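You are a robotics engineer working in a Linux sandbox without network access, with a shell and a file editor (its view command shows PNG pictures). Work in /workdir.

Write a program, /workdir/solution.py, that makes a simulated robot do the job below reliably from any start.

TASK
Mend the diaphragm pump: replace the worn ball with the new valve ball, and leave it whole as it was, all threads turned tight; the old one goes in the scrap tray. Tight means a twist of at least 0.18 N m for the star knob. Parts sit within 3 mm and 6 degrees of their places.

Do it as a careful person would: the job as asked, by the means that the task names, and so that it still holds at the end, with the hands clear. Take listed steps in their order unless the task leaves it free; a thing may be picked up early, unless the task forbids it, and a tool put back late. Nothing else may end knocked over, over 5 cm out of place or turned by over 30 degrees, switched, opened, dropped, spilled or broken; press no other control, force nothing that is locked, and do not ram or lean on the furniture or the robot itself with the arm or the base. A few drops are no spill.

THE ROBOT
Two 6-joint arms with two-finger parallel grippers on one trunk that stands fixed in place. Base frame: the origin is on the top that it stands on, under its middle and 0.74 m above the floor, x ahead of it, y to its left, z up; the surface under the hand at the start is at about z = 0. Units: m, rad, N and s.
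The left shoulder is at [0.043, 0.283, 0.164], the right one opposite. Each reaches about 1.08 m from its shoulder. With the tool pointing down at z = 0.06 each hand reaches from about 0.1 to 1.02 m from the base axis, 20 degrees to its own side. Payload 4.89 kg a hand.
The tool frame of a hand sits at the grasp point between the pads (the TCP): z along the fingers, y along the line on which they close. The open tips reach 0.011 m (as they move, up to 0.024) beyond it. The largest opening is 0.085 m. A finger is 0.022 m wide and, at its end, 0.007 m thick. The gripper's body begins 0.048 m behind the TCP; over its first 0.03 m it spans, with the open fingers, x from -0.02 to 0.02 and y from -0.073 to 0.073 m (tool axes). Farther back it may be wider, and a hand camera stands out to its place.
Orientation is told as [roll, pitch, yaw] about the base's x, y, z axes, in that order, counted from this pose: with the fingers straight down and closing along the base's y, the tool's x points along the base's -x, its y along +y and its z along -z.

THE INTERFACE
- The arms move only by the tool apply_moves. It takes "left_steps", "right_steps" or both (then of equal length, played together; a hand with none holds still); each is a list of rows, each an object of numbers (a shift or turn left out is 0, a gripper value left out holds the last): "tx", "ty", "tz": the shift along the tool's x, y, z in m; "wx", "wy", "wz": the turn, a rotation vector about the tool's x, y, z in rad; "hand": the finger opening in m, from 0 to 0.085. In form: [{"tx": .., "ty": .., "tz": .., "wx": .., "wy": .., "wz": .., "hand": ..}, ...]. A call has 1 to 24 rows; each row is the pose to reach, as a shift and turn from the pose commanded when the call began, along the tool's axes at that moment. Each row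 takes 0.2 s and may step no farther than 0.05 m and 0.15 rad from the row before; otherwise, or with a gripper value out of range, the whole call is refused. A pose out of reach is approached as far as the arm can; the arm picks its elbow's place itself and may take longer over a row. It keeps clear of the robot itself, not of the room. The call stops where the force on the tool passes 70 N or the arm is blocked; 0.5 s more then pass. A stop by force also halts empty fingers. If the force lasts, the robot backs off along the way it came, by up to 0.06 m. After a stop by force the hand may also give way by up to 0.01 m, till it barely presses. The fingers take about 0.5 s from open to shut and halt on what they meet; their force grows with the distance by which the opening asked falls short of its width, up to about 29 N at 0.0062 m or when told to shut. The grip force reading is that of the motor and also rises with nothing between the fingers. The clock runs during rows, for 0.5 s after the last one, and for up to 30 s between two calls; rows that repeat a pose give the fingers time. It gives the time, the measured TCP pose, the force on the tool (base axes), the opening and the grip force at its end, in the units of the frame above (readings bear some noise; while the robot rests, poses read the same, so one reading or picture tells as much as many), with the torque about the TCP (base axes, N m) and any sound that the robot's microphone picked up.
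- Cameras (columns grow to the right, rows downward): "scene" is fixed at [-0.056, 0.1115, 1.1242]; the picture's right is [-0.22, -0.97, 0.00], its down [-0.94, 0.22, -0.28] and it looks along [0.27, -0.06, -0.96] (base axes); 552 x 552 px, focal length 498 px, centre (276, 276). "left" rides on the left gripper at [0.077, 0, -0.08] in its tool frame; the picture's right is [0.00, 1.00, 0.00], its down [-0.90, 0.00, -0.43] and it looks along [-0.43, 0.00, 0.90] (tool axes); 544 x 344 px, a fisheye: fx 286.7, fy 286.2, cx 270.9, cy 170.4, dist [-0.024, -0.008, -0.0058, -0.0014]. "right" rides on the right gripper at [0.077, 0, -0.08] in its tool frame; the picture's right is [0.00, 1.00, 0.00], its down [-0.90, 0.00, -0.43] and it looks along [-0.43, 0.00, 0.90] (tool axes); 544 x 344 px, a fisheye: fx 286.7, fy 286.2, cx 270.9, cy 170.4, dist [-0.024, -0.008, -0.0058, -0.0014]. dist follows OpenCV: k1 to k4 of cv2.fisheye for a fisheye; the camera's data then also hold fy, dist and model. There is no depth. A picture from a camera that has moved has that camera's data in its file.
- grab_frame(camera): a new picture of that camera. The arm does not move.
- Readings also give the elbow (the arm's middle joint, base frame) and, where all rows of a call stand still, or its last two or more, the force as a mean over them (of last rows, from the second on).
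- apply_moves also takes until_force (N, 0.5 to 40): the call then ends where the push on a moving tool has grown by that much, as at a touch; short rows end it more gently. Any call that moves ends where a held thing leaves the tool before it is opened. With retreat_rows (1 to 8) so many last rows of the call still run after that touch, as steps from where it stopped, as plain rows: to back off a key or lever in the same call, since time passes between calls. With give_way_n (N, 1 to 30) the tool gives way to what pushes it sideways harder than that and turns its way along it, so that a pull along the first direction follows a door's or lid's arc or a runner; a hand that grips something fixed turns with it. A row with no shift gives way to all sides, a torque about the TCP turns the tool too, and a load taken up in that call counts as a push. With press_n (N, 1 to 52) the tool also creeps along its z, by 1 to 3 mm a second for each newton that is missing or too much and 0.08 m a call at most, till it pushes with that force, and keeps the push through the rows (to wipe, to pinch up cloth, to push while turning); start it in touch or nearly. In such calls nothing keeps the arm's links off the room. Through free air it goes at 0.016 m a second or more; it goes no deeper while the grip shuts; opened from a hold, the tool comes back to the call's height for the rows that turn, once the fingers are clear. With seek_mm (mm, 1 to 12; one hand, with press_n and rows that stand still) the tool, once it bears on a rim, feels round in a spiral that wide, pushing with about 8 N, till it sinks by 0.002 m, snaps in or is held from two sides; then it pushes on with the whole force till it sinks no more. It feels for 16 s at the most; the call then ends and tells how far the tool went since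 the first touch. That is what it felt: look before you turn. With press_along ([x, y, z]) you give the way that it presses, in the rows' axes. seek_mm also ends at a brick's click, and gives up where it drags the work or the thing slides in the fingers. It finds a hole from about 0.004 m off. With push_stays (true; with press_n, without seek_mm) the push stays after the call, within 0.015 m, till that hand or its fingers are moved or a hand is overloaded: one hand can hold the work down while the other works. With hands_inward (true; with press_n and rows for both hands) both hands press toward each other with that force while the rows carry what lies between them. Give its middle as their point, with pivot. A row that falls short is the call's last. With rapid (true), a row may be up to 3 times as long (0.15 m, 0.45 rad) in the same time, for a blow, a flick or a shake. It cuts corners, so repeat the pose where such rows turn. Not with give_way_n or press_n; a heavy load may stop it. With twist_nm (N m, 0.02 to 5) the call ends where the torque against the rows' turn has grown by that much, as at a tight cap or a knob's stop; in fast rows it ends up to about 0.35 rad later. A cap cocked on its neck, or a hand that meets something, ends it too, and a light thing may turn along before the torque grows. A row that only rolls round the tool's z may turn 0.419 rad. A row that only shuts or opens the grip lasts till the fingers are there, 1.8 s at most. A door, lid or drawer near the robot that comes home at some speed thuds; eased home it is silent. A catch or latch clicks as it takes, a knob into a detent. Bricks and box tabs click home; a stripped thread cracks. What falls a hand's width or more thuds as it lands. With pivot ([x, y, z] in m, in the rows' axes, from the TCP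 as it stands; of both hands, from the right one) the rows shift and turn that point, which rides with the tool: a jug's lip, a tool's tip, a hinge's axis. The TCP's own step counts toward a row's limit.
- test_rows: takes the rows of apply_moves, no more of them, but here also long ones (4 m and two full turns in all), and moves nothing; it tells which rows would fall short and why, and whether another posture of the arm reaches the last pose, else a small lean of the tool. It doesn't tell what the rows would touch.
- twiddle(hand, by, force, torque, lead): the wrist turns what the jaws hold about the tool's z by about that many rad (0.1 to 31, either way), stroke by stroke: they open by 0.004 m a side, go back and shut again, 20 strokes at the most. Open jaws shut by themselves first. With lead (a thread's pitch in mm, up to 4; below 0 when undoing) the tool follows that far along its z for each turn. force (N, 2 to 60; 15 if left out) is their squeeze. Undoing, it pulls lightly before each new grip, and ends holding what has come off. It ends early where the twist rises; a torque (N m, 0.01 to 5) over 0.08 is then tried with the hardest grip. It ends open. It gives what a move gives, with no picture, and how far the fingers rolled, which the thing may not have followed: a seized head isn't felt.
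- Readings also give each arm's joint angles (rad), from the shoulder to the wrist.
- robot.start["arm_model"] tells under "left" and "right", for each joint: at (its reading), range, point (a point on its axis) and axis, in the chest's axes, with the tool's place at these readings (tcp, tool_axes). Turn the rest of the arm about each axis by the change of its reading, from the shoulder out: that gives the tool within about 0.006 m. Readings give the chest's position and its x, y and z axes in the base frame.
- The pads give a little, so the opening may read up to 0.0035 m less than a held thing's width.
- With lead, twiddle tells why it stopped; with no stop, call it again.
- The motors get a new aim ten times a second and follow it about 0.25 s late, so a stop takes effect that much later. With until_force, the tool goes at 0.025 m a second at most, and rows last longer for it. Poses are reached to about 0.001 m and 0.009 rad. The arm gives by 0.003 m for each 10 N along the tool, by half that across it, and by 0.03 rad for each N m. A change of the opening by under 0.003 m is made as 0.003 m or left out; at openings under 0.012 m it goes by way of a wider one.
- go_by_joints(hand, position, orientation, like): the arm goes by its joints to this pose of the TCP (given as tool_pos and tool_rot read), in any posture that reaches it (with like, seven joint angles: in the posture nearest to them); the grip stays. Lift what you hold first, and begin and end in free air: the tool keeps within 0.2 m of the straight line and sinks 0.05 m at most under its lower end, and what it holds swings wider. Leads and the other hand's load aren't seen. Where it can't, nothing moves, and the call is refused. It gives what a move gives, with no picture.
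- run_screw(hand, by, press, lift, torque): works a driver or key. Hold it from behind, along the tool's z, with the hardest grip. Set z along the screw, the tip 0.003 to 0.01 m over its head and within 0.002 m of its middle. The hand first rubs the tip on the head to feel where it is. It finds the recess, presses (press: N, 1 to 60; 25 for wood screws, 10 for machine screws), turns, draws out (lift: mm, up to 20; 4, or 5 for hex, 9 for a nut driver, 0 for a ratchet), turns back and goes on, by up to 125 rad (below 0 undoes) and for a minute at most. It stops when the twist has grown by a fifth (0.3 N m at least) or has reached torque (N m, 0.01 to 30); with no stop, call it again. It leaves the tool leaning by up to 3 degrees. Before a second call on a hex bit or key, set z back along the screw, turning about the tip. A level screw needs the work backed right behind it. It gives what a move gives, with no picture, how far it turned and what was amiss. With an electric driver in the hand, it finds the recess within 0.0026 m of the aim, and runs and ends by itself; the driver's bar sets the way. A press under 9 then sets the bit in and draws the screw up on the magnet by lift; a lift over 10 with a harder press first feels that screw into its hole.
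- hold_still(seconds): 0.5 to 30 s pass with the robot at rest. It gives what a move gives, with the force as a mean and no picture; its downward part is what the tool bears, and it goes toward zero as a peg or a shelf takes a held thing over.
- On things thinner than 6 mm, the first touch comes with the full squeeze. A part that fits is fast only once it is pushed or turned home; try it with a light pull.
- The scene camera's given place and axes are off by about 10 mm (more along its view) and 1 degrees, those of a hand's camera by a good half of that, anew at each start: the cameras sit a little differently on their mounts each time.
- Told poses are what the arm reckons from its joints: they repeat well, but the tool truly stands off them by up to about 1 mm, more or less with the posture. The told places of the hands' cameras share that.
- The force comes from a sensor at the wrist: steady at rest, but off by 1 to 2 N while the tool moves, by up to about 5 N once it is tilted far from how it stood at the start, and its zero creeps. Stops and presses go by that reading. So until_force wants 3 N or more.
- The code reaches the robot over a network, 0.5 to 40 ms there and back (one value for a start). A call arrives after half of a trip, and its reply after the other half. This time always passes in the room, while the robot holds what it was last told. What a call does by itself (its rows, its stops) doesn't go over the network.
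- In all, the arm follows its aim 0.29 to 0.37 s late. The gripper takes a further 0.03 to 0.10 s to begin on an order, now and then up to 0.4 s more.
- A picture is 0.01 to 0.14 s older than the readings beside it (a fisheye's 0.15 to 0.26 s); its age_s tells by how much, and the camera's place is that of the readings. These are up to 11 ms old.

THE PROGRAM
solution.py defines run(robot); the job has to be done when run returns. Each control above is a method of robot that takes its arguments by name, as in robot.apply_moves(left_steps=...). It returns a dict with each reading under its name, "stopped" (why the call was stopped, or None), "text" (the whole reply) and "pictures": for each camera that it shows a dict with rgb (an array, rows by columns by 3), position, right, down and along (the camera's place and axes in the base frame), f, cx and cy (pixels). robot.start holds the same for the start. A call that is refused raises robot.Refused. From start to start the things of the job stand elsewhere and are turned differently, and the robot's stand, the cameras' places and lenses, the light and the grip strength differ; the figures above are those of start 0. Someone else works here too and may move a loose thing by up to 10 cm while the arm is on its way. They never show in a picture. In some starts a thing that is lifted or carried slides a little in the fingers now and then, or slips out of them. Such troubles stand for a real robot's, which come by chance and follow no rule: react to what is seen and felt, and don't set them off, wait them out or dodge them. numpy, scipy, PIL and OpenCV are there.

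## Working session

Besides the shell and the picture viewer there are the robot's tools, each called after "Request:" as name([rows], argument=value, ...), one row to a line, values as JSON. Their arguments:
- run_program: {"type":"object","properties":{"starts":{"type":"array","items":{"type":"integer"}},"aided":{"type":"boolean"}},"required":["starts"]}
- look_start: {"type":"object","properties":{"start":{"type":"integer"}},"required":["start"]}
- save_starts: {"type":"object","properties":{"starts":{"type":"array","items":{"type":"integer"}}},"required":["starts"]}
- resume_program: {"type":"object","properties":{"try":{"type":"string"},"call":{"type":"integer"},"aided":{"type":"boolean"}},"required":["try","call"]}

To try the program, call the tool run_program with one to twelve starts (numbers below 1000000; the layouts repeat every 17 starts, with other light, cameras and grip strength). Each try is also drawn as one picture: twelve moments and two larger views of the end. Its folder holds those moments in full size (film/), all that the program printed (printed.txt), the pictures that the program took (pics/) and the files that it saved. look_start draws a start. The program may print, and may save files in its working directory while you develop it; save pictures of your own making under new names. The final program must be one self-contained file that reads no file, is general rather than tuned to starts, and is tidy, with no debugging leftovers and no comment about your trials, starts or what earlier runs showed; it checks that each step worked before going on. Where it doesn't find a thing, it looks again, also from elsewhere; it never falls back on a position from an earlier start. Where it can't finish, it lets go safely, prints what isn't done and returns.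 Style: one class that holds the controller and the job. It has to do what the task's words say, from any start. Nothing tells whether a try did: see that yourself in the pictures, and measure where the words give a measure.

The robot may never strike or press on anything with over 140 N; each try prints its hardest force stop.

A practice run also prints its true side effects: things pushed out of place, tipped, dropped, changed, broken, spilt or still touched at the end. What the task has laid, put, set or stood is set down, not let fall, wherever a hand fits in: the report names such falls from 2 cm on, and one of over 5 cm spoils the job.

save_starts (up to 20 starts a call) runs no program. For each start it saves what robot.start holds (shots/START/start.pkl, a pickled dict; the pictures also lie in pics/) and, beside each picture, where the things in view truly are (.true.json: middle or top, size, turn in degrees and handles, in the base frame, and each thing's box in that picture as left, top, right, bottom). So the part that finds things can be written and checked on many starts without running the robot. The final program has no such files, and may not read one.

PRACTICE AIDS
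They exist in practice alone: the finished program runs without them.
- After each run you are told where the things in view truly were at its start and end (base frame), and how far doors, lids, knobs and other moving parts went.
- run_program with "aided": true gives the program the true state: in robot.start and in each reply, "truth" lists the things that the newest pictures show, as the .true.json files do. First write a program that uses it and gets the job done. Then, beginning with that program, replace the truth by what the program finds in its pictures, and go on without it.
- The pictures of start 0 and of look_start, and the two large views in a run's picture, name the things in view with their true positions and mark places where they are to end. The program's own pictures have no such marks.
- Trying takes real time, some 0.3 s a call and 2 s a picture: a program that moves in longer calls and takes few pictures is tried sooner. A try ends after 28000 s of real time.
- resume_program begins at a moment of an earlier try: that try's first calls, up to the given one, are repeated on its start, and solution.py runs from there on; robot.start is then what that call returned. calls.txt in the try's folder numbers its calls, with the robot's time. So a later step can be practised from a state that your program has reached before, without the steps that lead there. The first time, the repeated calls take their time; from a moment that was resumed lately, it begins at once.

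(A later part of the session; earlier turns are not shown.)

```bash
cd /workdir; head -c 29000 src/e_job.py
```

```text
    # ---------------------------------------------------------------- taking and putting

    @staticmethod
    def righting(in_hand):
        """The tilt of the hand at which a part that sits so in it stands upright."""
        return -np.arctan2(in_hand[0, 2], in_hand[2, 2])

    def sagged(self, name, in_hand, tilt):
        """How a part comes to sit in a hand of this tilt once it is lifted."""
        if name != 'manifold' or abs(in_hand[1, 1]) < 0.9:
            return in_hand
        depth = GRIP['manifold'].depth
        return frame(z=-depth, tilt=SAG * (self.righting(in_hand) - tilt)) @ frame(z=depth) @ in_hand

    def held_straight(self):
        """Whether the held part can go onto the pump as it sits in the jaws."""
        straight = self.in_hand[2, 2] > np.cos(0.04) and np.linalg.norm(self.in_hand[:2, 3]) < 0.001
        return self.holds(self.held) and (straight or KIND[self.held] == 'ball')

    def take_poses(self, name, need=0):
        """(cost, pose) for the hand round a part; one that lies over is best taken so that it can be stood up.

        At need 0 these are the proper holds, at need 1 the rough ones, and at need 2 those that only serve to drag it.
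        """
        kind, place = KIND[name], self.where[name]
        grip = GRIP[kind]
        pad, floor = finger_blocks(np.mean(grip.widths))[0], lowest(kind, place) + 0.002
        by_need = (grip.standing, grip.lying, []) if upright(place) else (grip.lying, [], [])
        holds = [(0, place @ hold) for hold in by_need[need]]
        for spot in ([], [grip.middle], grip.ends)[need]:
            level = frame(*carry(place, np.array(spot)), pose_of(place)[3])
            holds += [(20 * np.hypot(x, z), level @ frame(yaw=np.radians(yaw)) @ frame(x=x, z=z))
                      for yaw in grip.rough for x in (0, -0.006, 0.006) for z in (0, 0.008)[:1 + (kind == 'knob')]]
        for (off_centre, hold), half, tilt in itertools.product(holds, (0, np.pi), TILTS):
            pose = backed(np.r_[hold[:3, 3], pose_of(hold)[3] + half, tilt], grip.depth)
            pose[2] += max(0, floor - carry(frame(*pose), pad)[:, 2].min())
            righting = self.righting(np.linalg.inv(frame(*pose)) @ place)
            cost = off_centre + 0.02 * abs(tilt)
            if kind != 'ball' and not need:
                cost += 0.05 * (abs(tilt) > 0.01) * upright(place) + 0.02 * abs(righting)
                cost += 0.3 * abs(righting - np.clip(righting, TILTS[0], TILTS[-1]))
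            if abs(hold[2, 1]) < 0.35:
                yield cost, pose

    def put_poses(self, places):
        """(cost, pose) for the hand with the held part at one of the places; the more upright the part, the better."""
        kind = KIND[self.held]
        symmetry = GRIP[kind].symmetry
        tilts = [np.clip(self.righting(self.in_hand), TILTS[0], TILTS[-1])]
        if kind == 'ball':
            tilts = np.radians([0, -15, 15, -30, 30])
        elif not self.held_straight():
            tilts += list(TILTS)
        for tilt, k in itertools.product(tilts, range(symmetry)):
            part = frame(tilt=tilt) @ self.in_hand
            if kind == 'manifold' and abs(part[2, 1]) > 0.15:
                continue
            cost = 0.02 * abs(tilt) + 0.3 * np.arccos(np.clip(part[2, 2], -1, 1)) * (kind != 'ball')
            drop, heading = lowest(kind, part), pose_of(part)[3]
            for rank, place in enumerate(places):
                yaw = pose_of(place)[3] - heading + k * TURN / symmetry
                x, y, _ = place[:3, 3] - carry(frame(yaw=yaw), part[:3, 3])
                z = place[2, 3] - BALL * (kind == 'ball') - drop
                end_for_end = kind == 'manifold' and np.cos(yaw - self.at[self.hand][3]) < 0
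                yield cost + 0.003 * rank + 0.03 * end_for_end, np.array([x, y, z, yaw, tilt])

    def free_places(self, name, near, hands, ample=0.025):
        """Places on bare bench where one of these hands can set a part down, the best first: near, with ample room."""
        kind, free = KIND[name], self.bare & self.bench & ~self.shunned
        for other, place in self.where.items():
            if other != name and (other == 'manifold' or not other.endswith(name)):
                berth = 14 if KIND[other] == 'ball' else 0
                free[cv2.dilate(footprint(KIND[other], place, MAP), None, iterations=berth) > 0] = 0
        room = cv2.distanceTransform(free, cv2.DIST_L2, 5) * CELL
        peril = cv2.GaussianBlur(1. - self.bench, (0, 0), 0.1 / CELL)[::3, ::3]     # that a dropped part rolls off
        spots = (np.moveaxis(np.indices((MAP, MAP)), 0, -1)[::3, ::3] - MAP // 2) * CELL
        reached = np.any([(self.from_base(hand, spots) > 0.28) & (spots[..., 1] * SIDE[hand] > -0.06)
                          for hand in hands], axis=0)
        found, places = [], []
        for turn in np.radians([0, -30, 30, -60, 60, -80, 80] if kind == 'manifold' else [0]):
            yaw = pose_of(near)[3] + turn
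            around = cv2.erode(room, footprint(kind, frame(yaw=yaw), 81))[::3, ::3]
            cost = np.linalg.norm(spots - near[:2, 3], axis=-1) - 3 * np.minimum(around, ample)
            cost += 0.05 * abs(turn) if kind == 'manifold' else peril
            fits = reached & (around > 0.015)
            found += [(cost, *spot, yaw) for cost, spot in zip(cost[fits], spots[fits])]
        for _, x, y, yaw in sorted(found)[:3000]:
            place = frame(x, y, BALL * (kind == 'ball'), yaw)
            if len(places) < 25 and all(np.abs(place - other).max() > 0.025 + 0.002 * len(places) for other in places):
                places.append(place)
        return places

    def neighbours(self, name):
        """The other movable things that are taken to be on the bench close to a part."""
        return [other for other in MOVABLE if other != name and other in self.where and not self.on_top(other)
                and apart(self.where[other], self.where[name]) < 0.17]

    def drag(self, name):
        """Draw the part in the jaws along the bench to where there is more room round it and above its middle."""
        kind, place, start = KIND[name], self.where[name], self.at[self.hand]
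        obstacles = self.obstacles(without=name)
        corners = np.maximum(carry(place, np.concatenate(SHAPE[kind])), [-1, -1, 0.004])
        moving = np.r_[np.c_[corners, np.zeros(len(corners))], placed(hand_spheres(GRIP[kind].opening), [start])]
        overhead = np.array([[*carry(place, MIDDLE[kind])[:2], 0.1, 0.08]])
        least, goals = min(0.005, gap(moving, obstacles) - 0.002), []
        for way in ring(0.01, 0):
            for shift in np.outer(range(1, 16), np.r_[way, 0]):
                room = gap(moving + shift, obstacles)
                if room < least or (footprint(kind, rigid(shift[:3]) @ place, MAP) > self.bench).any():
                    break
                gain = min(room, 0.02) + min(gap(overhead + shift, obstacles), 0.02) - 0.05 * np.linalg.norm(shift)
                goals.append((gain, start + np.r_[shift, 0]))
        for _, goal in sorted(goals, key=lambda option: -option[0]):
            if self.arm_fits([goal, backed(goal, HOVER)], obstacles) and not self.shortfall([goal]):
                self.feel(goal, force=12, step=0.005)
                self.where[name] = rigid(self.at[self.hand][:3] - start[:3]) @ place
                break

    def lower_round(self, pose, deeper):
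        """Feel the open jaws down round a part; tell whether they met nothing on the way.

        The tips come forward as they close; with deeper, the hand first feels that this room is free too.
        """
        self.settle(backed(pose, 0.035))
        if deeper:
            return self.feel(backed(pose, -0.006), force=4, step=0.003) is None and self.slide(pose)
        return (self.feel(pose, force=4, step=0.003) or 0) < 0.003

    def take(self, name, bound_for):
        """One try at seeing a part from close by, closing the jaws on it and lifting it."""
        for need in range(1 if self.is_home(name) else 3 if GRIP[KIND[name]].ends else 2):
            pose = self.hover(name, lambda: self.take_poses(name, need), self.hands_for(self.where[name], bound_for))
            if pose is not None:
                break
        else:
            self.balked, self.fallen, self.cramped = [], None, True
            self.review(name, [name, *self.neighbours(name)])
            return False
        if need:
            self.shunned |= footprint(KIND[name], self.where[name], MAP)
        in_hand = np.linalg.inv(frame(*pose)) @ self.where[name]
        if not self.look_again(name):
            return False
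        seen = pose_of(self.where[name] @ np.linalg.inv(in_hand), pose[3])
        if np.linalg.norm((seen - pose) * [1, 1, 1, 0.02, 0]) > 0.003:
            return False
        threaded = name in KNOBS and self.is_home(name)
        if threaded:
            seen[:2] = self.homes(name)[0][:2, 3]
            least, most = self.stroke_ends(seen)
            self.spin(self.at[self.hand][3] - least)
            seen[3] = least
        if self.lower_round(seen, deeper=name == 'manifold' and upright(self.where[name]) and not need):
            self.jaws(0)
            gripped = self.holds(name) or not upright(self.where[name]) and self.read('gripper_width') > 0.008
            if need == 2:
                self.drag(name)
            elif gripped and (not threaded or self.unscrew(name, most - least)):
                self.held, self.in_hand, self.fallen = name, self.sagged(name, in_hand, pose[4]), None
        if not self.held:
            self.balked.append(pose)
            self.jaws(GRIP[KIND[name]].opening)
        self.slide(backed(self.at[self.hand], 0.018 if self.held and name != 'manifold' else HOVER), 0.01)
        return self.held == name

    def put(self, places, onto=None):
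        """One try at setting the held part down by touch at one of the places; tell whether the hand got there."""
        name = self.held
        height = HOVER if onto or name == 'manifold' else 0.025
        pose = self.hover(name, lambda: self.put_poses(places), [self.hand], height)
        if pose is None:
            return False
        if onto:
            taken_for = self.where[onto]
            if not self.look_again(onto) or apart(taken_for, self.where[onto]) > 0.006:
                return True
        over_studs = name == 'manifold' and pose[2] > DECK
        self.settle(backed(pose, HOVER if over_studs else 0.025))
        above = (self.feel(backed(pose, -0.006)) or 0) - 0.006
        if over_studs and above > 0.003:
            self.send([{}], press_n=8, **({'seek_mm': 4} if above > 0.03 else {}))
            self.book(self.measured_pose(self.hand), self.measured(self.hand))
            above = self.at[self.hand][2] - pose[2]
        straight = self.held_straight()
        if above < 0.018:
            place = frame(*pose) @ self.in_hand
            self.held, self.where[name] = None, rigid(place[:3, 3]) if KIND[name] == 'ball' else place
            self.jaws(GRIP[KIND[name]].opening)
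        self.slide(backed(pose, HOVER))
        if self.held:
            return False
        if straight:
            self.look_again(name)
        else:
            self.search(name)
        return True

    def tip_manifold(self):
        """Stroke the chambers of the manifold, which stands on its head, up and toward the pump till it lies down."""
        place = self.where['manifold']
        side = place[:3, 0] * np.sign(place[:3, 0] @ (self.where['pump'] - place)[:3, 3])
        start = np.r_[place[:3, 3] - 0.04 * side - [0, 0, 0.007], pose_of(place)[3], 0]
        pose = self.hover('manifold', lambda: [(0, start), (0, start + [0, 0, 0, np.pi, 0])], self.hands_for(place))
        if pose is None:
            return
        if self.lower_round(pose, deeper=False):
            for across, up in (0.01, 0), (0.04, 0.024), (0.055, 0.028):
                if self.feel(pose + np.r_[across * side + [0, 0, up], 0, 0], force=5, step=0.003) is not None:
                    break
        self.slide(backed(self.at[self.hand], HOVER))
        self.search('manifold')

    def set_aside(self, near):
        """One try at setting the held part down on the bench, so that it can be taken up well."""
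        name = self.held
        if not self.put(self.free_places(name, near, [self.hand], 0.025 if self.held_straight() else 0.08)):
            self.shunned |= footprint(KIND[name], self.aim[self.hand] @ self.in_hand, MAP)
        elif name == 'manifold' and self.where[name][2, 2] < -0.9:
            self.tip_manifold()

    def bring(self, name, place, onto=None):
        """One try at getting a part to place(); if this hand or this hold won't do, it is set down to be taken anew."""
        if self.held == name or self.take(name, place()):
            if not (self.held_straight() and self.put([place()], onto)):
                self.set_aside(place())

    # ---------------------------------------------------------------- the knobs

    def stroke_ends(self, pose):
        """The least and the greatest yaw that the wrist can turn to at pose, in steps that meet the knob alike."""
        ends = []
        for way in (-1, 1):
            end = pose
            while True:
                beyond = end + [0, 0, 0, way * (NOTCH + 0.04), 0]
                if self.posture(beyond) is None or self.shortfall([pose, beyond]):
                    break
                end = end + [0, 0, 0, way * NOTCH, 0]
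            ends.append(end[3])
        return ends

    def on_thread(self):
        """Try the knob in the jaws with a light pull."""
        pose = self.at[self.hand]
        if self.feel(backed(pose, 0.006), force=5, step=0.001) is None:
            return False
        self.slide(pose, free=False)
        return True

    def unscrew(self, name, stroke):
        """Undo the knob in the jaws stroke by stroke; tell whether it came off."""
        pose = self.at[self.hand]
        for _ in range(14):
            self.spin(-stroke, PITCH)
            if not self.on_thread():
                return True
            self.jaws(GRIP['knob'].opening)
            self.spin(stroke)
            self.settle(np.r_[pose[:2], self.at[self.hand][2], pose[3:]])
            self.jaws(0)
            if not self.holds(name):
                break
        return False

    def start_thread(self, top):
        """Set the held knob on the top of a stud and turn it till it holds; give the turn made, or None."""
        pose = self.hover(self.held, lambda: self.put_poses([top]), [self.hand], 0.02)
        if pose is None:
            return None
        least, pose[3] = self.stroke_ends(pose)
        for shift in np.r_[np.zeros((2, 3)), ring(0.002, 0, 5)]:
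            self.spin(self.at[self.hand][3] - pose[3])
            tried = pose + np.r_[shift, 0, 0]
            self.settle(backed(tried, 0.015))
            self.feel(backed(tried, -0.006))
            self.spin(pose[3] - least, press_n=4)
            if self.on_thread():
                return pose[3] - least
            self.slide(backed(self.at[self.hand], 0.025))
        return None

    def screw_on(self, name):
        """One try at getting a knob onto its stud, running it down and tightening it."""
        grip, top = GRIP['knob'], lambda: self.on_pump(KNOBS[name] * STUD, STUD_TOP)
        if self.held != name and not self.take(name, top()):
            return False
        if not self.held_straight():
            self.set_aside(top())
            return False
        turned = self.start_thread(top())
        if not turned:
            self.set_aside(top())
            if not self.held:
                self.search(name)
            return False
        self.held, self.where[name] = None, self.homes(name)[0]
        free_turn = (STUD_TOP - SLEEVE_TOP) / PITCH * TURN - TURN / 2
        x, y, z = top()[:3, 3] + [0, 0, grip.standing[0][2, 3] + grip.depth]
        while True:
            self.jaws(grip.opening)
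            least, most = self.stroke_ends(self.at[self.hand])
            self.spin(self.at[self.hand][3] - most)
            self.settle(np.array([x, y, z - turned / TURN * PITCH, most, 0]))
            stroke = min(most - least, NOTCH * ((free_turn - turned) // NOTCH))
            if stroke < 1:
                break
            self.jaws(0)
            if self.spin(stroke, PITCH, twist_nm=0.2):
                free_turn = turned
            turned += most - self.at[self.hand][3]
        for _ in range(5):
            stopped = self.call('twiddle', hand=self.hand, by=31., force=20, lead=PITCH * 1000, torque=TIGHT)
            self.book(self.measured_pose(self.hand), self.measured(self.hand))
            if stopped:
                break
        run_down = z - self.at[self.hand][2] > STUD_TOP - SLEEVE_TOP - 0.003
        self.slide(backed(self.at[self.hand], HOVER))
        if run_down and 'rose to the torque' in (stopped or ''):
            return self.look_again(name) or self.is_home(name)
        self.search(name)
        return False

    # ---------------------------------------------------------------- the job

    def keep_room(self):
        """Find all things, and keep the knobs off the best place for the manifold."""
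        self.persist(self.survey)
        for place in self.free_places('manifold', self.where['pump'], SIDE)[:1]:
            self.where['room for the manifold'] = place
        return True

    def take_off(self, name):
        """One try at getting a knob or the manifold off the pump and onto the bench."""
        home = self.homes(name)[0]
        if self.held != name and not self.on_top(name):
            return True
        bound_for = self.where.pop('room for the manifold', home) if name == 'manifold' else home
        if self.held == name or self.take(name, bound_for):
            self.set_aside(home)
        return False

    def scrap(self):
        """One try at getting the worn ball into the tray."""
        in_tray = np.linalg.inv(self.where['tray']) @ self.where['worn ball']
        if not (self.held or self.fallen) and (np.abs(in_tray[:3, 3]) < [0.036, 0.056, 0.025]).all():
            return True
        self.bring('worn ball', lambda: self.where['tray'] @ frame(z=TRAY_FLOOR + BALL), onto='tray')
        return False

    def fill_seats(self):
        """One try at getting a white ball into each seat."""
        for name in 'new ball', 'sound ball':
            if self.held == name or not (self.held or self.is_home(name)):
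                self.bring(name, lambda: self.homes(name)[0])
                return False
        return True

    def manifold_is_down(self):
        """Touch the top of the manifold's port to see whether it lies flat on the pump."""
        pose = self.hover('manifold', lambda: self.take_poses('manifold'), [self.hand, *SIDE])
        if pose is None:
            return False
        self.jaws(0)
        top = np.r_[pose[:2], DECK + np.concatenate(SHAPE['manifold'])[:, 2].max() - fingertip(0), pose[3:]]
        self.settle(backed(top, 0.028))
        above = (self.feel(backed(top, -0.006)) or 0) - 0.006
        self.slide(backed(pose, HOVER))
        return abs(above) < 0.003

    def close_pump(self):
        """One try at getting the manifold back over two seated balls."""
        if self.held != 'manifold' and self.on_top('manifold'):
            if self.is_home('manifold') and self.manifold_is_down():
                return True
            self.persist(self.take_off, 'manifold')
        if not self.held:
            self.review('pump', ('new ball', 'sound ball'))
        if self.held == 'manifold' or self.persist(self.fill_seats):
            self.bring('manifold', lambda: self.homes('manifold')[0])
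        return False

    def persist(self, step, *arguments):
        """Try a step until it tells that it has worked. A part that slips out on the way is looked for anew."""
        for _ in range(50):
            self.mind_the_time()
            try:
                if step(*arguments):
                    return True
            except InterruptedError as slip:
                print(slip)
                self.fallen, self.held = self.held, None
                self.where[self.fallen] = frame(*self.at[self.hand][:2])
                self.search(self.fallen)
        raise RuntimeError('too many tries')

    def let_go(self):
        """Set down what is held, at a free place or else right where it is, and get clear."""
        if self.held:
            with contextlib.suppress(InterruptedError, RuntimeError, self.robot.Refused):
                self.set_aside(self.aim[self.hand])
        pose = self.at[self.hand]
        if self.held:
            self.held = None
            self.feel(np.r_[pose[:2], 0.02, pose[3:]])
        self.jaws(0.05)
        self.slide(pose)
        self.withdraw()

    def mend(self):
        steps = [('find the things', self.keep_room),
                 *[(f'take off the {name}', self.take_off, name) for name in (*KNOBS, 'manifold')],
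                 ('tell the worn ball from the sound one', self.review, 'pump', ('worn ball', 'sound ball')),
                 ('put the worn ball in the scrap tray', self.scrap),
                 ('put the new ball in its seat', self.fill_seats),
                 ('put the manifold back', self.close_pump),
                 *[(f'screw the {name} tight', self.screw_on, name) for name in KNOBS],
                 ('look into the scrap tray', self.review, 'tray', ('tray', 'worn ball')),
                 ('leave the worn ball in the scrap tray', self.scrap)]
        try:
            while steps:
                self.persist(*steps[0][1:])
                steps.pop(0)
            print('The pump is mended.')
        except (RuntimeError, self.robot.Refused) as trouble:
            print(f'Gave up: {trouble}. Not done:', '; '.join(step[0] for step in steps))
        try:
            self.let_go()
        except (RuntimeError, self.robot.Refused) as trouble:
            print(f'The hands may not be clear: {trouble}')


def run(robot):
    PumpMender(robot).mend()
```

```bash
cd /workdir; cat src/d_sight.py
```

```text
    # ---------------------------------------------------------------- seeing

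    def look(self):
        """A view from the working hand: its camera, and colour maps that are NaN where they tell nothing."""
        self.mind_the_time()
        self.call('hold_still', seconds=0.5)
        picture = self.robot.grab_frame(camera=self.hand)['pictures'][self.hand]
        left, _, right = np.linalg.svd(np.transpose([picture['right'], picture['down'], picture['along']]))
        view = SimpleNamespace(hand=self.hand, eye=rigid(picture['position']), size=picture['rgb'].shape[:2],
                               focal=np.array([picture['f'], picture['fy']]), dist=np.array(picture['dist']),
                               centre=np.array([picture['cx'], picture['cy']]))
        view.eye[:3, :3] = left @ right
        tone = tones(picture['rgb'])
        view.maps = colour_maps(tone - self.tone_of_bench(view, tone))
        return masked(view, self.hidden(view))

    def covered(self, view, blocks):
        """The pixels that these blocks cover."""
        return silhouette(view, [rim(carry(self.to_camera(view), block)) for block in blocks]) > 0

    def hidden(self, view):
        """The pixels that tell nothing: the lens's border, and the fingers with their load."""
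        blocks = finger_blocks(float(self.read('gripper_width')))
        if self.held:
            blocks += [carry(self.in_hand, block) for block in BULK[KIND[self.held]]]
        marks = self.covered(view, [carry(self.measured(self.hand), block) for block in blocks])
        marks = cv2.dilate(marks.astype(np.uint8), np.ones((11, 11))) > 0
        from_centre = np.linalg.norm(np.moveaxis(np.indices(view.size), 0, -1) - view.centre[::-1], axis=-1)
        return marks | (from_centre > view.focal[0])

    def past_leaflet(self, view):
        """The view without the leaflet, whose drawings could pass for the parts."""
        if 'leaflet' not in self.where:
            return view
        leaflet = self.covered(view, [carry(self.where['leaflet'], block) for block in SHAPE['leaflet']])
        in_front = self.covered(view, [carry(self.where['pump'], box(0.025, 0.12, DECK, 0.18))])
        return masked(view, leaflet & ~in_front)

    def follow_leaflet(self, views):
        """Book the leaflet anew if the views show that it has been pushed."""
        place = self.where['leaflet']
        fits = [self.fit(views, 'leaflet', place @ frame(x=x), PUSHED, (20, 12, 6, 3, 2)) for x in (0, 0.03, 0.06)]
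        best = max(fits, key=lambda fit: fit.quality)
        if best.quality >= GOOD_FIT['leaflet'] and apart(best.place, place) > 0.008:
            self.where['leaflet'] = best.place
            self.bare |= footprint('leaflet', place, MAP) & self.bench

    def tone_of_bench(self, view, tone):
        """The bench's tones in a picture. A camera's first picture tells them by the greener half of what is below."""
        if view.hand not in self.bench_tone:
            below = np.array([ring(radius, 0, 60, *view.eye[:2, 3]) for radius in np.arange(0.02, 0.3, 0.01)])
            pixels = sample(tone, lens(view, carry(self.to_camera(view), below))).reshape(-1, 3)
            self.bench_tone[view.hand] = np.median(pixels[pixels[:, 1] < np.nanpercentile(pixels[:, 1], 40)], axis=0)
        bench, pixels = self.bench_tone[view.hand], tone[::4, ::4].reshape(-1, 3)
        pixels = pixels[pixels[:, 2] > np.median(pixels[:, 2]) - 0.3]
        for _ in range(3):
            alike = (np.abs(pixels - bench)[:, :2] < [0.06, 0.02]).all(axis=1)
            if alike.sum() > 200:
                bench = np.median(pixels[alike], axis=0)
        return bench

    def to_camera(self, view, mount=None):
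        return np.linalg.inv(view.eye @ (mount or self.mount)[view.hand])

    def probe(self, views, colour, points):
        """How much of the colour each view shows at a table of points; NaN where it doesn't see them."""
        return np.array([sample(view.maps[colour], lens(view, carry(self.to_camera(view), points))) for view in views])

    def plan(self, views, colour, z):
        """The views redrawn as maps of the level z."""
        x, y = (np.indices((MAP, MAP)) - MAP // 2) * CELL
        return self.probe(views, colour, np.dstack([x, y, np.full_like(x, z)]))

    def map_bench(self, views):
        """Mark where any view shows bare bench; the bench as a whole is the hull of its largest bare stretch."""
        bare = (np.fmin.reduce(self.plan(views, 'solid', 0)) < 0.25).astype(np.uint8)
        self.bare = cv2.morphologyEx(bare, cv2.MORPH_OPEN, np.ones((3, 3)))
        stretches, _ = cv2.findContours(cv2.morphologyEx(bare, cv2.MORPH_OPEN, np.ones((13, 13))),
                                        cv2.RETR_EXTERNAL, cv2.CHAIN_APPROX_SIMPLE)
        if not stretches:
            raise RuntimeError('the cameras do not show the bench')
        self.bench = cv2.fillConvexPoly(np.zeros_like(bare), cv2.convexHull(max(stretches, key=cv2.contourArea)), 1)
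        self.bare &= self.bench

    def place_wall(self):
        """The wall rises from that long side of the bench which is farther from the pump."""
        corners = cv2.boxPoints(cv2.minAreaRect(((np.argwhere(self.bench) - MAP // 2) * CELL).astype(np.float32)))
        centre, middles = corners.mean(axis=0), (corners + np.roll(corners, 1, axis=0)) / 2
        long_sides = sorted(middles, key=lambda middle: np.linalg.norm(middle - centre))[:2]
        back = max(long_sides, key=lambda middle: np.linalg.norm(middle - self.where['pump'][:2, 3]))
        self.where['wall'] = frame(*back, 0, np.arctan2(*(back - centre)[::-1]))
        self.bench = self.bench_without('wall')

    def bench_without(self, *names):
        """The map of the bench, less what these things stand on."""
        ground = self.bench.copy()
        for name in self.where.keys() & names:
            ground &= ~footprint(KIND[name], self.where[name], MAP)
        return ground

    def scan(self, views, name, colour, ground, level=0.):
        """Likely places of a thing on a map of its ground: where its footprint has the colour and stands out."""
        kind = KIND[name]
        small = kind in ('ball', 'knob')
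        solid = self.plan(views, 'solid', level + 0.012)
        evidence = np.fmin.reduce(solid) * mean_seen(self.plan(views, colour, level + 0.012), axis=0)
        trust = ground * ramp((~np.isnan(solid)).sum(axis=0), 0, 3 if small else 1)     # by the number of views
        seen = trust > 0
        if not seen.any():
            return []
        evidence = np.where(seen, evidence, np.median(evidence[seen])).astype(np.float32)
        size = 2 * int(np.abs(np.concatenate(SHAPE[kind])[:, :2]).max() * 1.3 / CELL) + 13
        yaws = [0.] if small else np.radians(np.arange(-90, 90, 5))
        scores = []
        for yaw in yaws:
            inside = footprint(kind, frame(yaw=yaw), size)
            around = cv2.dilate(inside, None, iterations=5) - cv2.dilate(inside, None, iterations=2)
            scores.append(cv2.filter2D(evidence, -1, inside / inside.sum() - around / around.sum()))
        best, turn = np.max(scores, axis=0) * trust, np.argmax(scores, axis=0)
        spots = []
        while best.max() > (0.05 if level else 0.12) and len(spots) < (2 if level else 6):
            row, column = np.unravel_index(best.argmax(), best.shape)
            cv2.circle(best, (int(column), int(row)), max(8, size // 8), 0, -1)
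            spot = frame((row - MAP // 2) * CELL, (column - MAP // 2) * CELL, level, yaws[turn[row, column]])
            if not self.taken(name, spot):
                spots.append(spot)
        return spots

    def past(self, views, names):
        """The views without what these things' upright parts cover of them."""
        blocks = [carry(self.where[name], block) for name in names if name in self.where
                  for block in SHAPE[KIND[name]] if block[:, 2].max() > PLATE]
        return [masked(view, self.covered(view, blocks)) for view in views]

    def guesses(self, views, name):
        """Where a thing may lie, each with the views to try it on: on the bench first, then on top of other things."""
        kind, colour = KIND[name], COLOUR[name]
        if kind not in GRIP:
            yield from ((views, spot) for spot in self.scan(views, name, colour, self.bench))
            return
        low = self.past(views, {'stand', 'pump', 'manifold'} - {name})
        widen = cv2.MORPH_DILATE if kind == 'ball' else cv2.MORPH_CLOSE
        ground = cv2.morphologyEx(self.bare, widen, None, iterations=5) & self.bench_without('pump', 'leaflet')
        spots = self.scan(self.past(low, ['tray']), name, colour if kind == 'ball' else 'solid', ground)
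        for other, level in ('pump', PLATE), ('tray', TRAY_FLOOR), ('rest', REST_TOP):
            for tone in (('brown', 'shade') if kind == 'knob' else (colour,)) * (other in self.where):
                spots += self.scan(low, name, tone, footprint(other, self.where[other], MAP), level)
        yield from ((low, spot) for spot in spots)
        on_deck = {'ball': itertools.product((-0.011, 0.011), np.linspace(-0.1, 0.1, 17)),
                   'manifold': [(-0.018, 0), (0.018, 0)]}.get(kind, [])
        yield from ((views, self.where['pump'] @ frame(x, y, DECK)) for x, y in on_deck)

    def fit(self, views, name, place, slack, reaches=(10, 6, 3, 2)):
        """Move a thing's outline onto the edges in the views; give the fit's quality, the place and the mounts.

        slack is how far the place may be off, along and about the base's axes. The closed pump, being large and
        fixed, also serves to correct the cameras' mounts.
        """
        blocks, mount = SHAPE[KIND[name]], dict(self.mount)
        slack = np.r_[slack, np.tile(MOUNT_SLACK, 2) * (name == 'pump')]
        if name == 'pump':
            blocks = blocks + [block + [0, 0, DECK] for block in SHAPE['manifold']]
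        if KIND[name] == 'ball':
            slack[3:6] = 0
        moved = np.zeros(18)
        for reach in reaches:
            equations, matched, missing = [], [], [0]
            for view in views:
                to_camera = self.to_camera(view, mount)
                points, outward, miss, strength, solid, coloured, in_picture = edges(
                    view, [carry(to_camera @ place, block) for block in blocks], COLOUR[name], reach)
                arms = points - carry(to_camera, place[:3, 3])
                of_place = np.c_[outward @ to_camera[:3, :3], np.cross(arms, outward) @ to_camera[:3, :3]]
                of_mount = [-np.c_[outward, np.cross(points, outward)] * (hand == view.hand) for hand in SIDE]
                equations.append(np.c_[np.hstack([of_place, *of_mount]) * slack, miss, strength])
                if len(miss) > 10:
                    matched.append(np.mean((np.abs(miss) < 1.5) * ramp(strength, 0.2, 0.5))
                                   * ramp(coloured.mean(), 0.05, 0.25) * min(1, in_picture / 0.7))
                    missing.append(np.mean(solid < 0.3))
            equations, step = np.concatenate(equations), np.zeros(18)
            rows, miss, strength = equations[:, :18], equations[:, 18], equations[:, 19]
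            for _ in range(4):
                weighted = rows.T * strength / (1 + ((miss - rows @ step) / (0.3 * reach)) ** 2) / 4
                step = np.linalg.solve(weighted @ rows + np.eye(18), weighted @ miss - moved)
            moved += step
            shift, turn, *of_mounts = np.split(step * slack, [3, 6, 12])
            place = rigid(place[:3, 3] + shift, turn) @ rigid(-place[:3, 3]) @ place
            mount = {hand: mount[hand] @ rigid(change[:3], change[3:]) for hand, change in zip(SIDE, of_mounts)}
        counted = max(min(2, len(views)), len(views) // 3)
        quality = sum(sorted(matched)[-counted:]) / counted - max(missing)
        if name in KNOBS:
            quality -= 0.5 * self.miscoloured(views, place)
        return SimpleNamespace(quality=quality, place=place, mount=mount)

    def miscoloured(self, views, place):
        """How far the views belie that a knob at this place shows a brass neck and a black star."""
        on_neck, on_star = [], []
        for view in views:
            blocks = [carry(place, block) for block in SHAPE['knob']]
            neck, star = self.covered(view, blocks[:1]), self.covered(view, blocks[1:])
            from_above = carry(np.linalg.inv(place), view.eye[:3, 3])[2] > 0
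            on_neck.append(1 - view.maps['brass'][neck & ~(star & from_above)])
            on_star.append(np.maximum(view.maps['brass'], view.maps['red'])[star & (from_above | ~neck)])
        on_neck, on_star = np.concatenate(on_neck), np.concatenate(on_star)
        neck_shows = min(1, 8 * len(on_neck) / max(len(on_star), 1))
        return neck_shows * ramp(mean_seen(on_neck), 0.4, 1) + ramp(mean_seen(on_star), 0.15, 0.7)

    def homes(self, name):
        """The free places on the pump where a part of this kind belongs."""
        kind = KIND[name]
        if kind == 'ball' and not self.on_top('manifold'):
            places = [self.on_pump(end * SEAT, SEAT_LEVEL) for end in (-1, 1)]
        elif kind == 'knob':
            places = [self.on_pump(KNOBS[name] * STUD, SLEEVE_TOP)]
        else:
            places = [self.on_pump(0, DECK)] if kind == 'manifold' else []
        return [place for place in places if not self.taken(name, place)]

    def at_home(self, name, place):
        return any(apart(place, home) < 0.012 for home in self.homes(name))

    def is_home(self, name):
        return self.at_home(name, self.where[name]) and upright(self.where[name])

    def confirm(self, views, name, place):
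        """The place of a thing if the views from above it show it at or close by this one, else None.

        On the pump a ball is known by its colour, and the manifold by the dark hole of its port.
        """
        def seen(colour, radius, z):
            return mean_seen(self.probe(views, colour, carry(place, ring(radius, z))[None]))

        kind, at_home = KIND[name], self.at_home(name, place)
        views = [view for view in views if view.eye[2, 3] - place[2, 3] > 0.6 * apart(view.eye, place) or not at_home]
        if not views:
            return None
        if at_home and kind == 'ball':
            return place if seen(COLOUR[name], 0.008, -0.005) > 0.65 else None
        if at_home and kind == 'manifold':
            return place if seen('shade', 0.004, 0.054) - seen('shade', 0.0115, 0.054) > 0.2 else None
        fits = [self.fit(views, name, place @ frame(yaw=k * NOTCH / 2), ON_STUD if at_home else FLAT)
                for k in ((0, -1, 1, 2) if kind == 'knob' else (0,))]
        best = max(fits, key=lambda fit: fit.quality)
        return best.place if best.quality > (FAIR_FIT if at_home else 0.25) else None

    def locate(self, name, views):
        """The best fit of a thing to the views, in its place on the pump or however it lies."""
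        kind, best = KIND[name], SimpleNamespace(quality=0, place=None)
        if not views:
            return best
        for home in self.homes(name):
            place = self.confirm(views, name, home)
            if place is not None:
                return SimpleNamespace(quality=1, place=place, mount=self.mount)
        rests = resting(kind)
        for telling, spot in self.guesses(views, name):
            fits = sorted((self.fit(telling, name, spot @ rest, FLAT) for rest in rests), key=lambda fit: -fit.quality)
            for flat in fits[:2 * (kind in GRIP)]:      # it may lean on something
                loose = self.fit(telling, name, flat.place, LOOSE)
                loose.quality -= 0.12
                fits += [loose] if lowest(kind, loose.place) > spot[2, 3] - 0.003 else []
            fits = [fit for fit in fits if not self.taken(name, fit.place)
                    and not (kind == 'ball' and self.at_home(name, fit.place))]
            best = max([best] + fits, key=lambda fit: fit.quality)
            if kind in GRIP and best.quality > 0.9:
                break
        return best

    def find(self, name, views):
        """Book a thing's place if the views show it clearly; tell whether they do."""
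        fit = self.locate(name, views)
        if fit.quality >= GOOD_FIT[KIND[name]]:
            self.where[name], self.mount = fit.place, fit.mount
        return fit.quality >= GOOD_FIT[KIND[name]]

    def look_round(self, spot, hands):
        """Views of a spot from three sides, taken from as near above it as the first hand that can gets."""
        stands = [np.r_[spot[:2] + shift[:2], z] for z in (0.25, 0.33, 0.42) for radius in (0, 0.08, 0.16, 0.24)
                  for shift in ring(radius, 0, 8 if radius else 1)]
        stands.sort(key=lambda stand: np.linalg.norm(stand[:2] - spot[:2]) + stand[2])
        views = []
        for hand in hands:
            self.use(hand)
            middle = SIDE[hand] * -abs(np.arctan2(*(spot[:2] - self.arms[hand]['point'][0][:2])[::-1]))
            yaws = sorted(middle + np.array([-1, 0, 1]) * TURN / 3, reverse=bool(self.at[hand][3] > middle))
            spheres, obstacles = hand_spheres(float(self.read('gripper_width'))), self.obstacles()
            for yaw in yaws:
                poses = (np.r_[stand, yaw, 0] for stand in stands if self.from_base(hand, stand) > 0.27)
                poses = (pose for pose in poses if gap(placed(spheres, [pose]), obstacles) > 0.02)
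                if any(self.travel(pose) for pose in itertools.islice(poses, 25)):
                    views.append(self.look())
            if len(views) > 1:
                break
        if len(views) > 1 and 'leaflet' in self.where:
            self.follow_leaflet(views)
        return [self.past_leaflet(view) for view in views]

    def search(self, name):
        """Look for a thing round where it was last known, then all over the bench, and go over whatever looks like it.

        The less of the bench is left to search, the poorer a likeness will do.
        """
        last, good = self.where.get(name, frame(0.2))[:2, 3], GOOD_FIT[KIND[name]]
        grid = (np.argwhere(self.bench_without('leaflet')[20::66, 20::66]) * 66 + 20 - MAP // 2) * CELL
        spots = [last] + sorted(grid, key=lambda spot: np.linalg.norm(spot - last))
        visited, best = [], SimpleNamespace(quality=0)
        while spots:
            spot = spots[0]
            visited.append(spot)
            spots = [other for other in spots if np.linalg.norm(other - spot) > 0.07]
            fit = self.locate(name, self.look_round(spot, self.hands_for(frame(*spot))))
            if fit.quality > 0.6 * good and np.linalg.norm(visited - fit.place[:2, 3], axis=1).min() > 0.07:
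                spots.insert(0, fit.place[:2, 3])
                continue
            best = max(best, fit, key=lambda fit: fit.quality)
            if best.quality >= good - (good - FAIR_FIT) * (len(visited) / len(visited + spots)) ** 2:
                self.where[name], self.mount = best.place, best.mount
                return
        raise RuntimeError(f'the {name} is nowhere to be seen')

    def review(self, middle, names):
        """Look round one thing and book these things anew; search for those that don't show."""
        views = self.look_round(self.where[middle][:2, 3], self.hands_for(self.where[middle]))
        for name in [name for name in names if not self.find(name, views)]:
            self.search(name)
        return True

    def look_again(self, name):
        """See whether a thing is where it is taken to be, and correct its place; if it isn't, search for it."""
        taken_for = self.where[name]
        place = self.confirm([self.past_leaflet(self.look())], name, taken_for)
        if place is None and apart(taken_for, self.vouched) > 0:
            self.search(name)
            if apart(taken_for, self.where[name]) < 0.005:
                self.vouched = self.where[name]
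            return False
        if place is not None and not self.at_home(name, place) and (upright(place) or apart(place, taken_for) > 0.007):
            self.where[name] = place
        self.vouched = np.eye(4)
        return True

    def survey(self):
        """One try at looking over the bench, calibrating both hands' cameras on the pump, and finding all things."""
        views = []
        for hand, side in SIDE.items():
            self.use(hand)
            for x, y, quarters in (0.17, 0.18, 0), (0.22, 0.24, -1), (0.24, 0.12, -2):
                if self.travel(np.array([x, y * side, 0.42, quarters * side * TURN / 4, 0])):
                    views.append(self.look())
        if not views:
            raise RuntimeError('no hand gets over the bench')
        self.map_bench(views)
        if 'pump' not in self.where and not self.find('pump', views):
            self.search('pump')
        self.where['manifold'] = self.on_pump(0, DECK)
        self.find('leaflet', views)
        for hand in 'right', 'left':
            views += self.look_round(self.where['pump'][:2, 3], [hand])
            own_views = [view for view in views if view.hand == hand]
            fit = self.fit(own_views, 'pump', self.where['pump'], FLAT, (14, 10, 6, 3, 2, 2))
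            if fit.quality < GOOD_FIT['pump']:
                self.pump_for, self.where = {}, {'stand': self.where['stand']}
                self.search('pump')
                return False
            self.pump_for[hand], self.mount = fit.place, fit.mount
            self.move_pump(fit.place)
        self.map_bench(views)
        self.place_wall()
        for name in 'leaflet', 'rest':
            self.find(name, views)
        for name in [name for name in (*KNOBS, 'tray', 'new ball') if not self.find(name, views)]:
            self.search(name)
        return True
```

```bash
cd /workdir; cat src/y_drop.py src/x_aid.py dev/mk.sh; ls dev; ls -d tries/* 2>/dev/null | tail -20; ls
```

```text
# ---- development only: lets parts fall on purpose, to practise getting them back
MISS = None; WHOLE = False
class Drops(Aided):
    left = {}; countdown = None; since = None; carrying = False
    def __init__(s, robot):
        super().__init__(robot); s.rng = np.random.default_rng(int(abs(robot.start['pictures']['scene']['rgb'].sum()))); s.drops = []; s.missed = {}; s.miss = np.zeros(5)
    def venture(s, poses):
        if s.held and s.left.get(s.held, 0) > 0 and s.held_straight() and s.countdown is None and (not WHOLE or s.rng.random() < 0.6):
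            zs = np.array([p[2] for p in poses]); ok = np.nonzero(zs > LEAST_Z)[0]
            if len(ok) and (zs.max() > 0.15 or s.rng.random() < 0.3):
                k = int(s.rng.choice(ok)); poses = poses[:k + 2]; s.countdown = k; s.left[s.held] -= 1
        return super().venture(poses)
    def send(s, rows, **k):
        if not s.held: s.countdown = None
        if s.countdown is not None:
            if s.countdown < len(rows):
                rows[s.countdown]['hand'] = 0.056; s.countdown = None; name = s.held
                if KIND[name] == 'knob':
                    for r in rows[-2:]: r['wy'] += 0.06
                st = super().send(rows, **k); at = s.measured(s.hand) @ s.in_hand
                s.call('hold_still', seconds=3); super().send([{'hand': 0.}]); s.dropped = (name, at); s.since = s.now['clock']
                return st or 'dropped'
            s.countdown -= len(rows)
        return super().send(rows, **k)
    def spy(s, name):
        s.robot.grab_frame(camera='scene'); s.meta.append(dict(tag='scene', cam='scene', clock=s.now['clock'], truth=s.truth, where={}, mount=s.mount))
        ts = [t for t in s.truth if t['name'] in TRUE[KIND[name]] and (t['name'] == 'worn ball') == (name == 'worn ball')]
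        others = [p for n, p in s.where.items() if n != name and KIND[n] == KIND[name] and (n == 'worn ball') == (name == 'worn ball')]
        return [t for t in ts if all(np.linalg.norm(p[:3, 3] - t['centre']) > 0.03 for p in others)]
    def search(s, name):
        d, s.dropped = getattr(s, 'dropped', None), None
        if d:
            ts = s.spy(name); t = ts[0] if ts else None
            s.say('DROP', name, 'from', r3(d[1][:3, 3]), 'to', t and (r3(t['centre']), t.get('tilt'), 'way %.3f' % np.linalg.norm(d[1][:2, 3] - t['centre'][:2])), loud=True)
            if t and t['centre'][2] < -0.1: s.where.pop(name, None); raise RuntimeError('on the floor')
        super().search(name)
    def look(s):
        if not WHOLE and s.since and s.now['clock'] - s.since > 500: s.since = None; raise RuntimeError('practice time is up')
        return super().look()
    def put_poses(s, places):
        if MISS and places and places[0][2, 3] > 0.1 and s.held not in s.missed:
            a = s.rng.uniform(0, TURN); r = s.rng.uniform(*MISS); s.missed[s.held] = s.miss = np.array([r * np.cos(a), r * np.sin(a), 0, s.rng.normal(0, 0.012) * (s.held == 'manifold'), 0])
            s.say('DONE miss', s.held, r3(s.miss))
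        for c, p in super().put_poses(places): yield c, p + s.miss * (places[0][2, 3] > 0.1)
    def take(s, *a):
        s.miss = np.zeros(5); return super().take(*a)
    def attempt(s, step, *a):
        try: s.since = None; return s.persist(step, *a)
        except RuntimeError as e:
            s.say('FAILED', step.__name__, a, e, loud=True); s.since = None
            if s.held: s.let_go()
    def mend(s):
        if WHOLE: s.left = dict(LEFT); return super().mend()
        s.persist(s.keep_room); s.left = dict(LEFT)
        if 'first knob' in LEFT:
            s.where.pop('room for the manifold'); s.left = dict.fromkeys(KNOBS, 1)
            for n in [n for n in KNOBS if s.attempt(s.take_off, n)]:
                s.left[n] = LEFT[n] - 1; s.say('DONE', n, n in s.where and s.attempt(s.screw_on, n), loud=True)
        else:
            for step in [*[(s.take_off, n) for n in (*KNOBS, 'manifold')], (s.review, 'pump', ('worn ball', 'sound ball')), (s.scrap,), (s.fill_seats,), (s.close_pump,)]:
                try: s.say('DONE', step[0].__name__, s.attempt(*step), loud=step[0].__name__ in ('close_pump', 'scrap', 'fill_seats'))
                except KeyError as e: s.say('LOST', e, loud=True)
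        s.let_go()
def run(robot):
    m = Drops(robot); t = time.process_time()
    try: m.mend()
    except Exception: print(traceback.format_exc()[-900:])
    print('END %.0f' % m.now['clock'], 'cpu', round(time.process_time() - t))


# ---- development only: logging against the truth (the truth steers nothing)
import pickle, time, sys, traceback
LOUD = True; T0 = time.monotonic(); REAL = 4500
TRUE = {'knob': ('star knob',), 'manifold': ('outlet manifold',), 'ball': ('valve ball', 'worn ball'),
        'tray': ('scrap tray',), 'rest': ('ball rest',), 'leaflet': ('leaflet',), 'pump': ('outlet manifold',)}
def true_place(t, kind):
    if 'top' in t: return frame(t['top'][0], t['top'][1], 0, np.radians(t['yaw'] + 90))
    c = np.array(t['centre']); yaw = np.radians(t['yaw'])
    if kind == 'ball': return frame(*c)
    if kind == 'knob': return frame(*c, yaw) @ frame(-0.0012, 0, -0.011)
    return frame(c[0], c[1], 0 if kind == 'pump' else c[2] - t['size'][2] / 2, yaw + np.pi / 2)
def r3(a): return np.round(np.array(a, float), 3).tolist()
class Spy:
    def __init__(s, robot, owner): s.r, s.o = robot, owner
    def __getattr__(s, k): return getattr(s.r, k)
    def grab_frame(s, **k):
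        o = s.r.grab_frame(**k); s.o.truth = o.get('truth') or []; return o
class Aided(PumpMender):
    def __init__(s, robot):
        super().__init__(Spy(robot, s)); s.meta = []; s.log = open('log.txt', 'w'); s.truth = []; s.fits = []; s.cpu = time.process_time()
    def say(s, *a, loud=False):
        print('%6.1f' % s.now['clock'], *a, file=s.log, flush=True)
        if loud and LOUD: print('%.0f' % s.now['clock'], *a)
    def call(s, control, **k):
        cpu = time.process_time() - s.cpu
        if cpu > 2: s.say('CPU %.1f' % cpu, [f.name for f in traceback.extract_stack()[-7:-1]])
        st = super().call(control, **k); s.cpu = time.process_time()
        rows = k.get(s.hand + '_steps', [])
        extra = [l for l in s.now['text'].split('\n') if 'sound' in l or 'heard' in l or 'micro' in l]
        s.say('   ', control, len(rows), {a: b for a, b in k.items() if 'steps' not in a}, s.hand, np.round(s.measured_pose(s.hand), 4).tolist(), 'w', s.read('gripper_width'), 'F', s.read('force').tolist(), 'T', s.read('ft_torque').tolist(), (st or '')[:130], extra or '')
        if st and not k.keys() & {'until_force', 'torque', 'twist_nm', 'seek_mm'}: s.say('STOP', st[:110], r3(s.measured_pose(s.hand)), loud=True)
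        return st
    def mind_the_time(s):
        if time.monotonic() - T0 > REAL: raise RuntimeError('real time is up')
        super().mind_the_time()
    def shortfall(s, way):
        t = super().shortfall(way)
        if t and len(way) != 2: s.say('NOT IN REACH', r3(way[-1]), t[26:150])
        return t
    def look(s):
        v = super().look()
        tag = '/'.join(f.name for f in traceback.extract_stack()[-4:-1] if f.name not in ('mend', 'persist')) + ' ' + getattr(s, 'sought', '')
        s.meta.append(dict(tag=tag, cam=s.hand, truth=s.truth, held=s.held, in_hand=s.in_hand.copy(), where={k: v.copy() for k, v in s.where.items()}, clock=s.now['clock'],
                           mount=s.mount, read={k: v for k, v in s.now.items() if k not in ('pictures', 'text', 'truth', 'arm_model')}))
        pickle.dump(s.meta, open('meta.pkl', 'wb')); s.say('LOOK', len(s.meta) - 1, tag); v.truth = s.truth
        return v
    def fit(s, views, *a, **k):
        f = super().fit(views, *a, **k); s.fits.append((round(float(f.quality), 2), round(float(f.place[2, 2]), 1))); return f
    def judge(s, what, name, truth):
        kind, place = KIND[name], s.where[name]
        ts = [t for t in truth if t['name'] in TRUE[kind] and (t['name'] == 'worn ball') == (name == 'worn ball')]
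        best = sorted(s.fits)[::-1]; best = best[:1] + [f for f in best if f[1] != best[0][1]][:1]; s.fits = []
        if not ts: return s.say(what, name, r3(place[:3, 3]), 'NO TRUTH', best, loud=kind != 'leaflet')
        t = min(ts, key=lambda t: apart(true_place(t, kind), place)); T = true_place(t, kind)
        tilt = np.degrees(np.arccos(np.clip(place[2, 2], -1, 1))); odd = kind != 'ball' and (tilt > 5 or (t.get('tilt') or 0) > 5)
        if odd:
            pts = carry(place, np.concatenate(SHAPE[kind])); d = ((pts.min(0) + pts.max(0)) / 2 - t['centre']) * 1000
        else: d = (place - T)[:3, 3] * 1000
        per = {'knob': 72, 'ball': 1e-9}.get(kind, 180); dy = (np.degrees(pose_of(place)[3] - pose_of(T)[3]) + per / 2) % per - per / 2
        s.say(what, name, r3(place[:3, 3]), 'err', np.round(d, 1).tolist(), 'yaw %.1f' % dy, 'tilt %.0f/%s' % (tilt, t.get('tilt')), best, loud=odd or (np.linalg.norm(d) > (8 if kind in ('tray', 'leaflet') else 4)))
    def locate(s, name, views):
        f = super().locate(name, views); s.say('LOCATE', name, len(views), '%.2f' % f.quality, None if f.place is None else r3(f.place[:3, 3])); return f
    def find(s, name, views):
        s.fits = []; ok = super().find(name, views)
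        if ok: s.judge('FOUND', name, [t for v in views for t in v.truth])
        else: s.say('NOT FOUND', name, sorted(s.fits)[::-1][:3], loud=True)
        return ok
    def look_again(s, name):
        s.fits = []; s.sought = name; ok = super().look_again(name)
        if ok: s.judge('AGAIN', name, s.truth)
        return ok
    def search(s, name):
        s.sought = name; s.say('SEARCH', name, r3(s.where.get(name, np.eye(4))[:3, 3]), s.fits[-1:], loud=True); n = len(s.meta); s.fits = []; super().search(name)
        s.judge('FOUND after %d' % (len(s.meta) - n), name, [t for m in s.meta[n:] for t in m['truth']])
    def survey(s):
        ok = super().survey(); s.say('SURVEYED', ok, {h: np.round(p[:3, 3], 4).tolist() for h, p in s.pump_for.items()}, loud=not ok); return ok
    def hover(s, name, options, hands, *a):
        p = super().hover(name, options, hands, *a); s.say('HOVER', name, s.hand, 'held', s.held, None if p is None else r3(p), loud=p is None); return p
    def take(s, name, bound_for):
        n = len(s.balked); ok = super().take(name, bound_for); s.say('TAKE', name, ok, 'BALKED' * (len(s.balked) > n), loud=len(s.balked) > n); return ok
    def drag(s, name):
        a = s.at[s.hand].copy(); super().drag(name); s.say('DRAG', name, 'at', r3(a), 'by', r3(s.at[s.hand] - a)[:2], 'w', s.read('gripper_width'), loud=True)
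    def follow_leaflet(s, views):
        a = s.where['leaflet']; super().follow_leaflet(views)
        if s.where['leaflet'] is not a: s.judge('FOLLOWED by %.3f' % apart(a, s.where['leaflet']), 'leaflet', [t for v in views for t in v.truth])
    def put(s, places, onto=None):
        name = s.held; ok = super().put(places, onto); s.say('PUT', name, ok, s.held, loud=not ok); return ok
    def start_thread(s, top):
        t = super().start_thread(top); s.say('THREAD', t, loud=not t); return t
    def persist(s, step, *a):
        s.say('STEP', step.__name__, a); return super().persist(step, *a)
def run(robot):
    m = Aided(robot); t = time.process_time()
    try: m.mend()
    except Exception: print(traceback.format_exc()[-900:])
    print('END %.0f' % m.now['clock'], 'cpu', round(time.process_time() - t))
#!/bin/sh
# mk.sh [aid] : build solution.py (with the logging subclass if "aid") and dev/sol.py
cd /workdir
cat src/a_head.py src/b_vision.py src/c_motion.py src/d_sight.py src/e_job.py > dev/sol.py
if [ "$1" = aid ]; then cat dev/sol.py src/x_aid.py > solution.py; fi
if [ "$1" = final ]; then cp dev/sol.py solution.py; fi
if [ "$1" = drop ]; then cat dev/sol.py src/x_aid.py src/y_drop.py > solution.py; echo "$2" >> solution.py; fi
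base.py
cal.pkl
cam.py
chroma.py
core0.py
data.py
e1.py
e10.py
e2.py
e3.py
e4.py
e5.py
e6.py
e7.py
e8.py
e9.py
ed.py
ev.sh
exp236.py
fake.py
final_032.py
final_037.py
final_v8.py
lg.sh
mk.sh
mos.py
o1.py
o2.py
o3.py
o4.py
o5.py
o6.py
o7.py
off.py
p1.py
p2.py
p3.py
p4.py
p5.py
p6.py
p7.py
pr.sh
q1.py
q1.sh
q2.py
q3.py
q4.py
q4.sh
q5.py
q6.py
q7.py
q8.py
r1.py
res236.py
s1.py
s2.py
s3.py
s4.py
s4.sh
s5.py
s6.py
shapes0.py
sm.sh
sol.py
st.sh
state236.pkl
t1.py
t2.py
t3.py
t4.py
t5.py
t6.py
u1.py
u2.py
__pycache__
dev
pics
runs
shots
solution.py
src
src_v1
src_v2
src_v3
src_v4
src_v5
src_v6
src_v7
src_v8
start0
v
```

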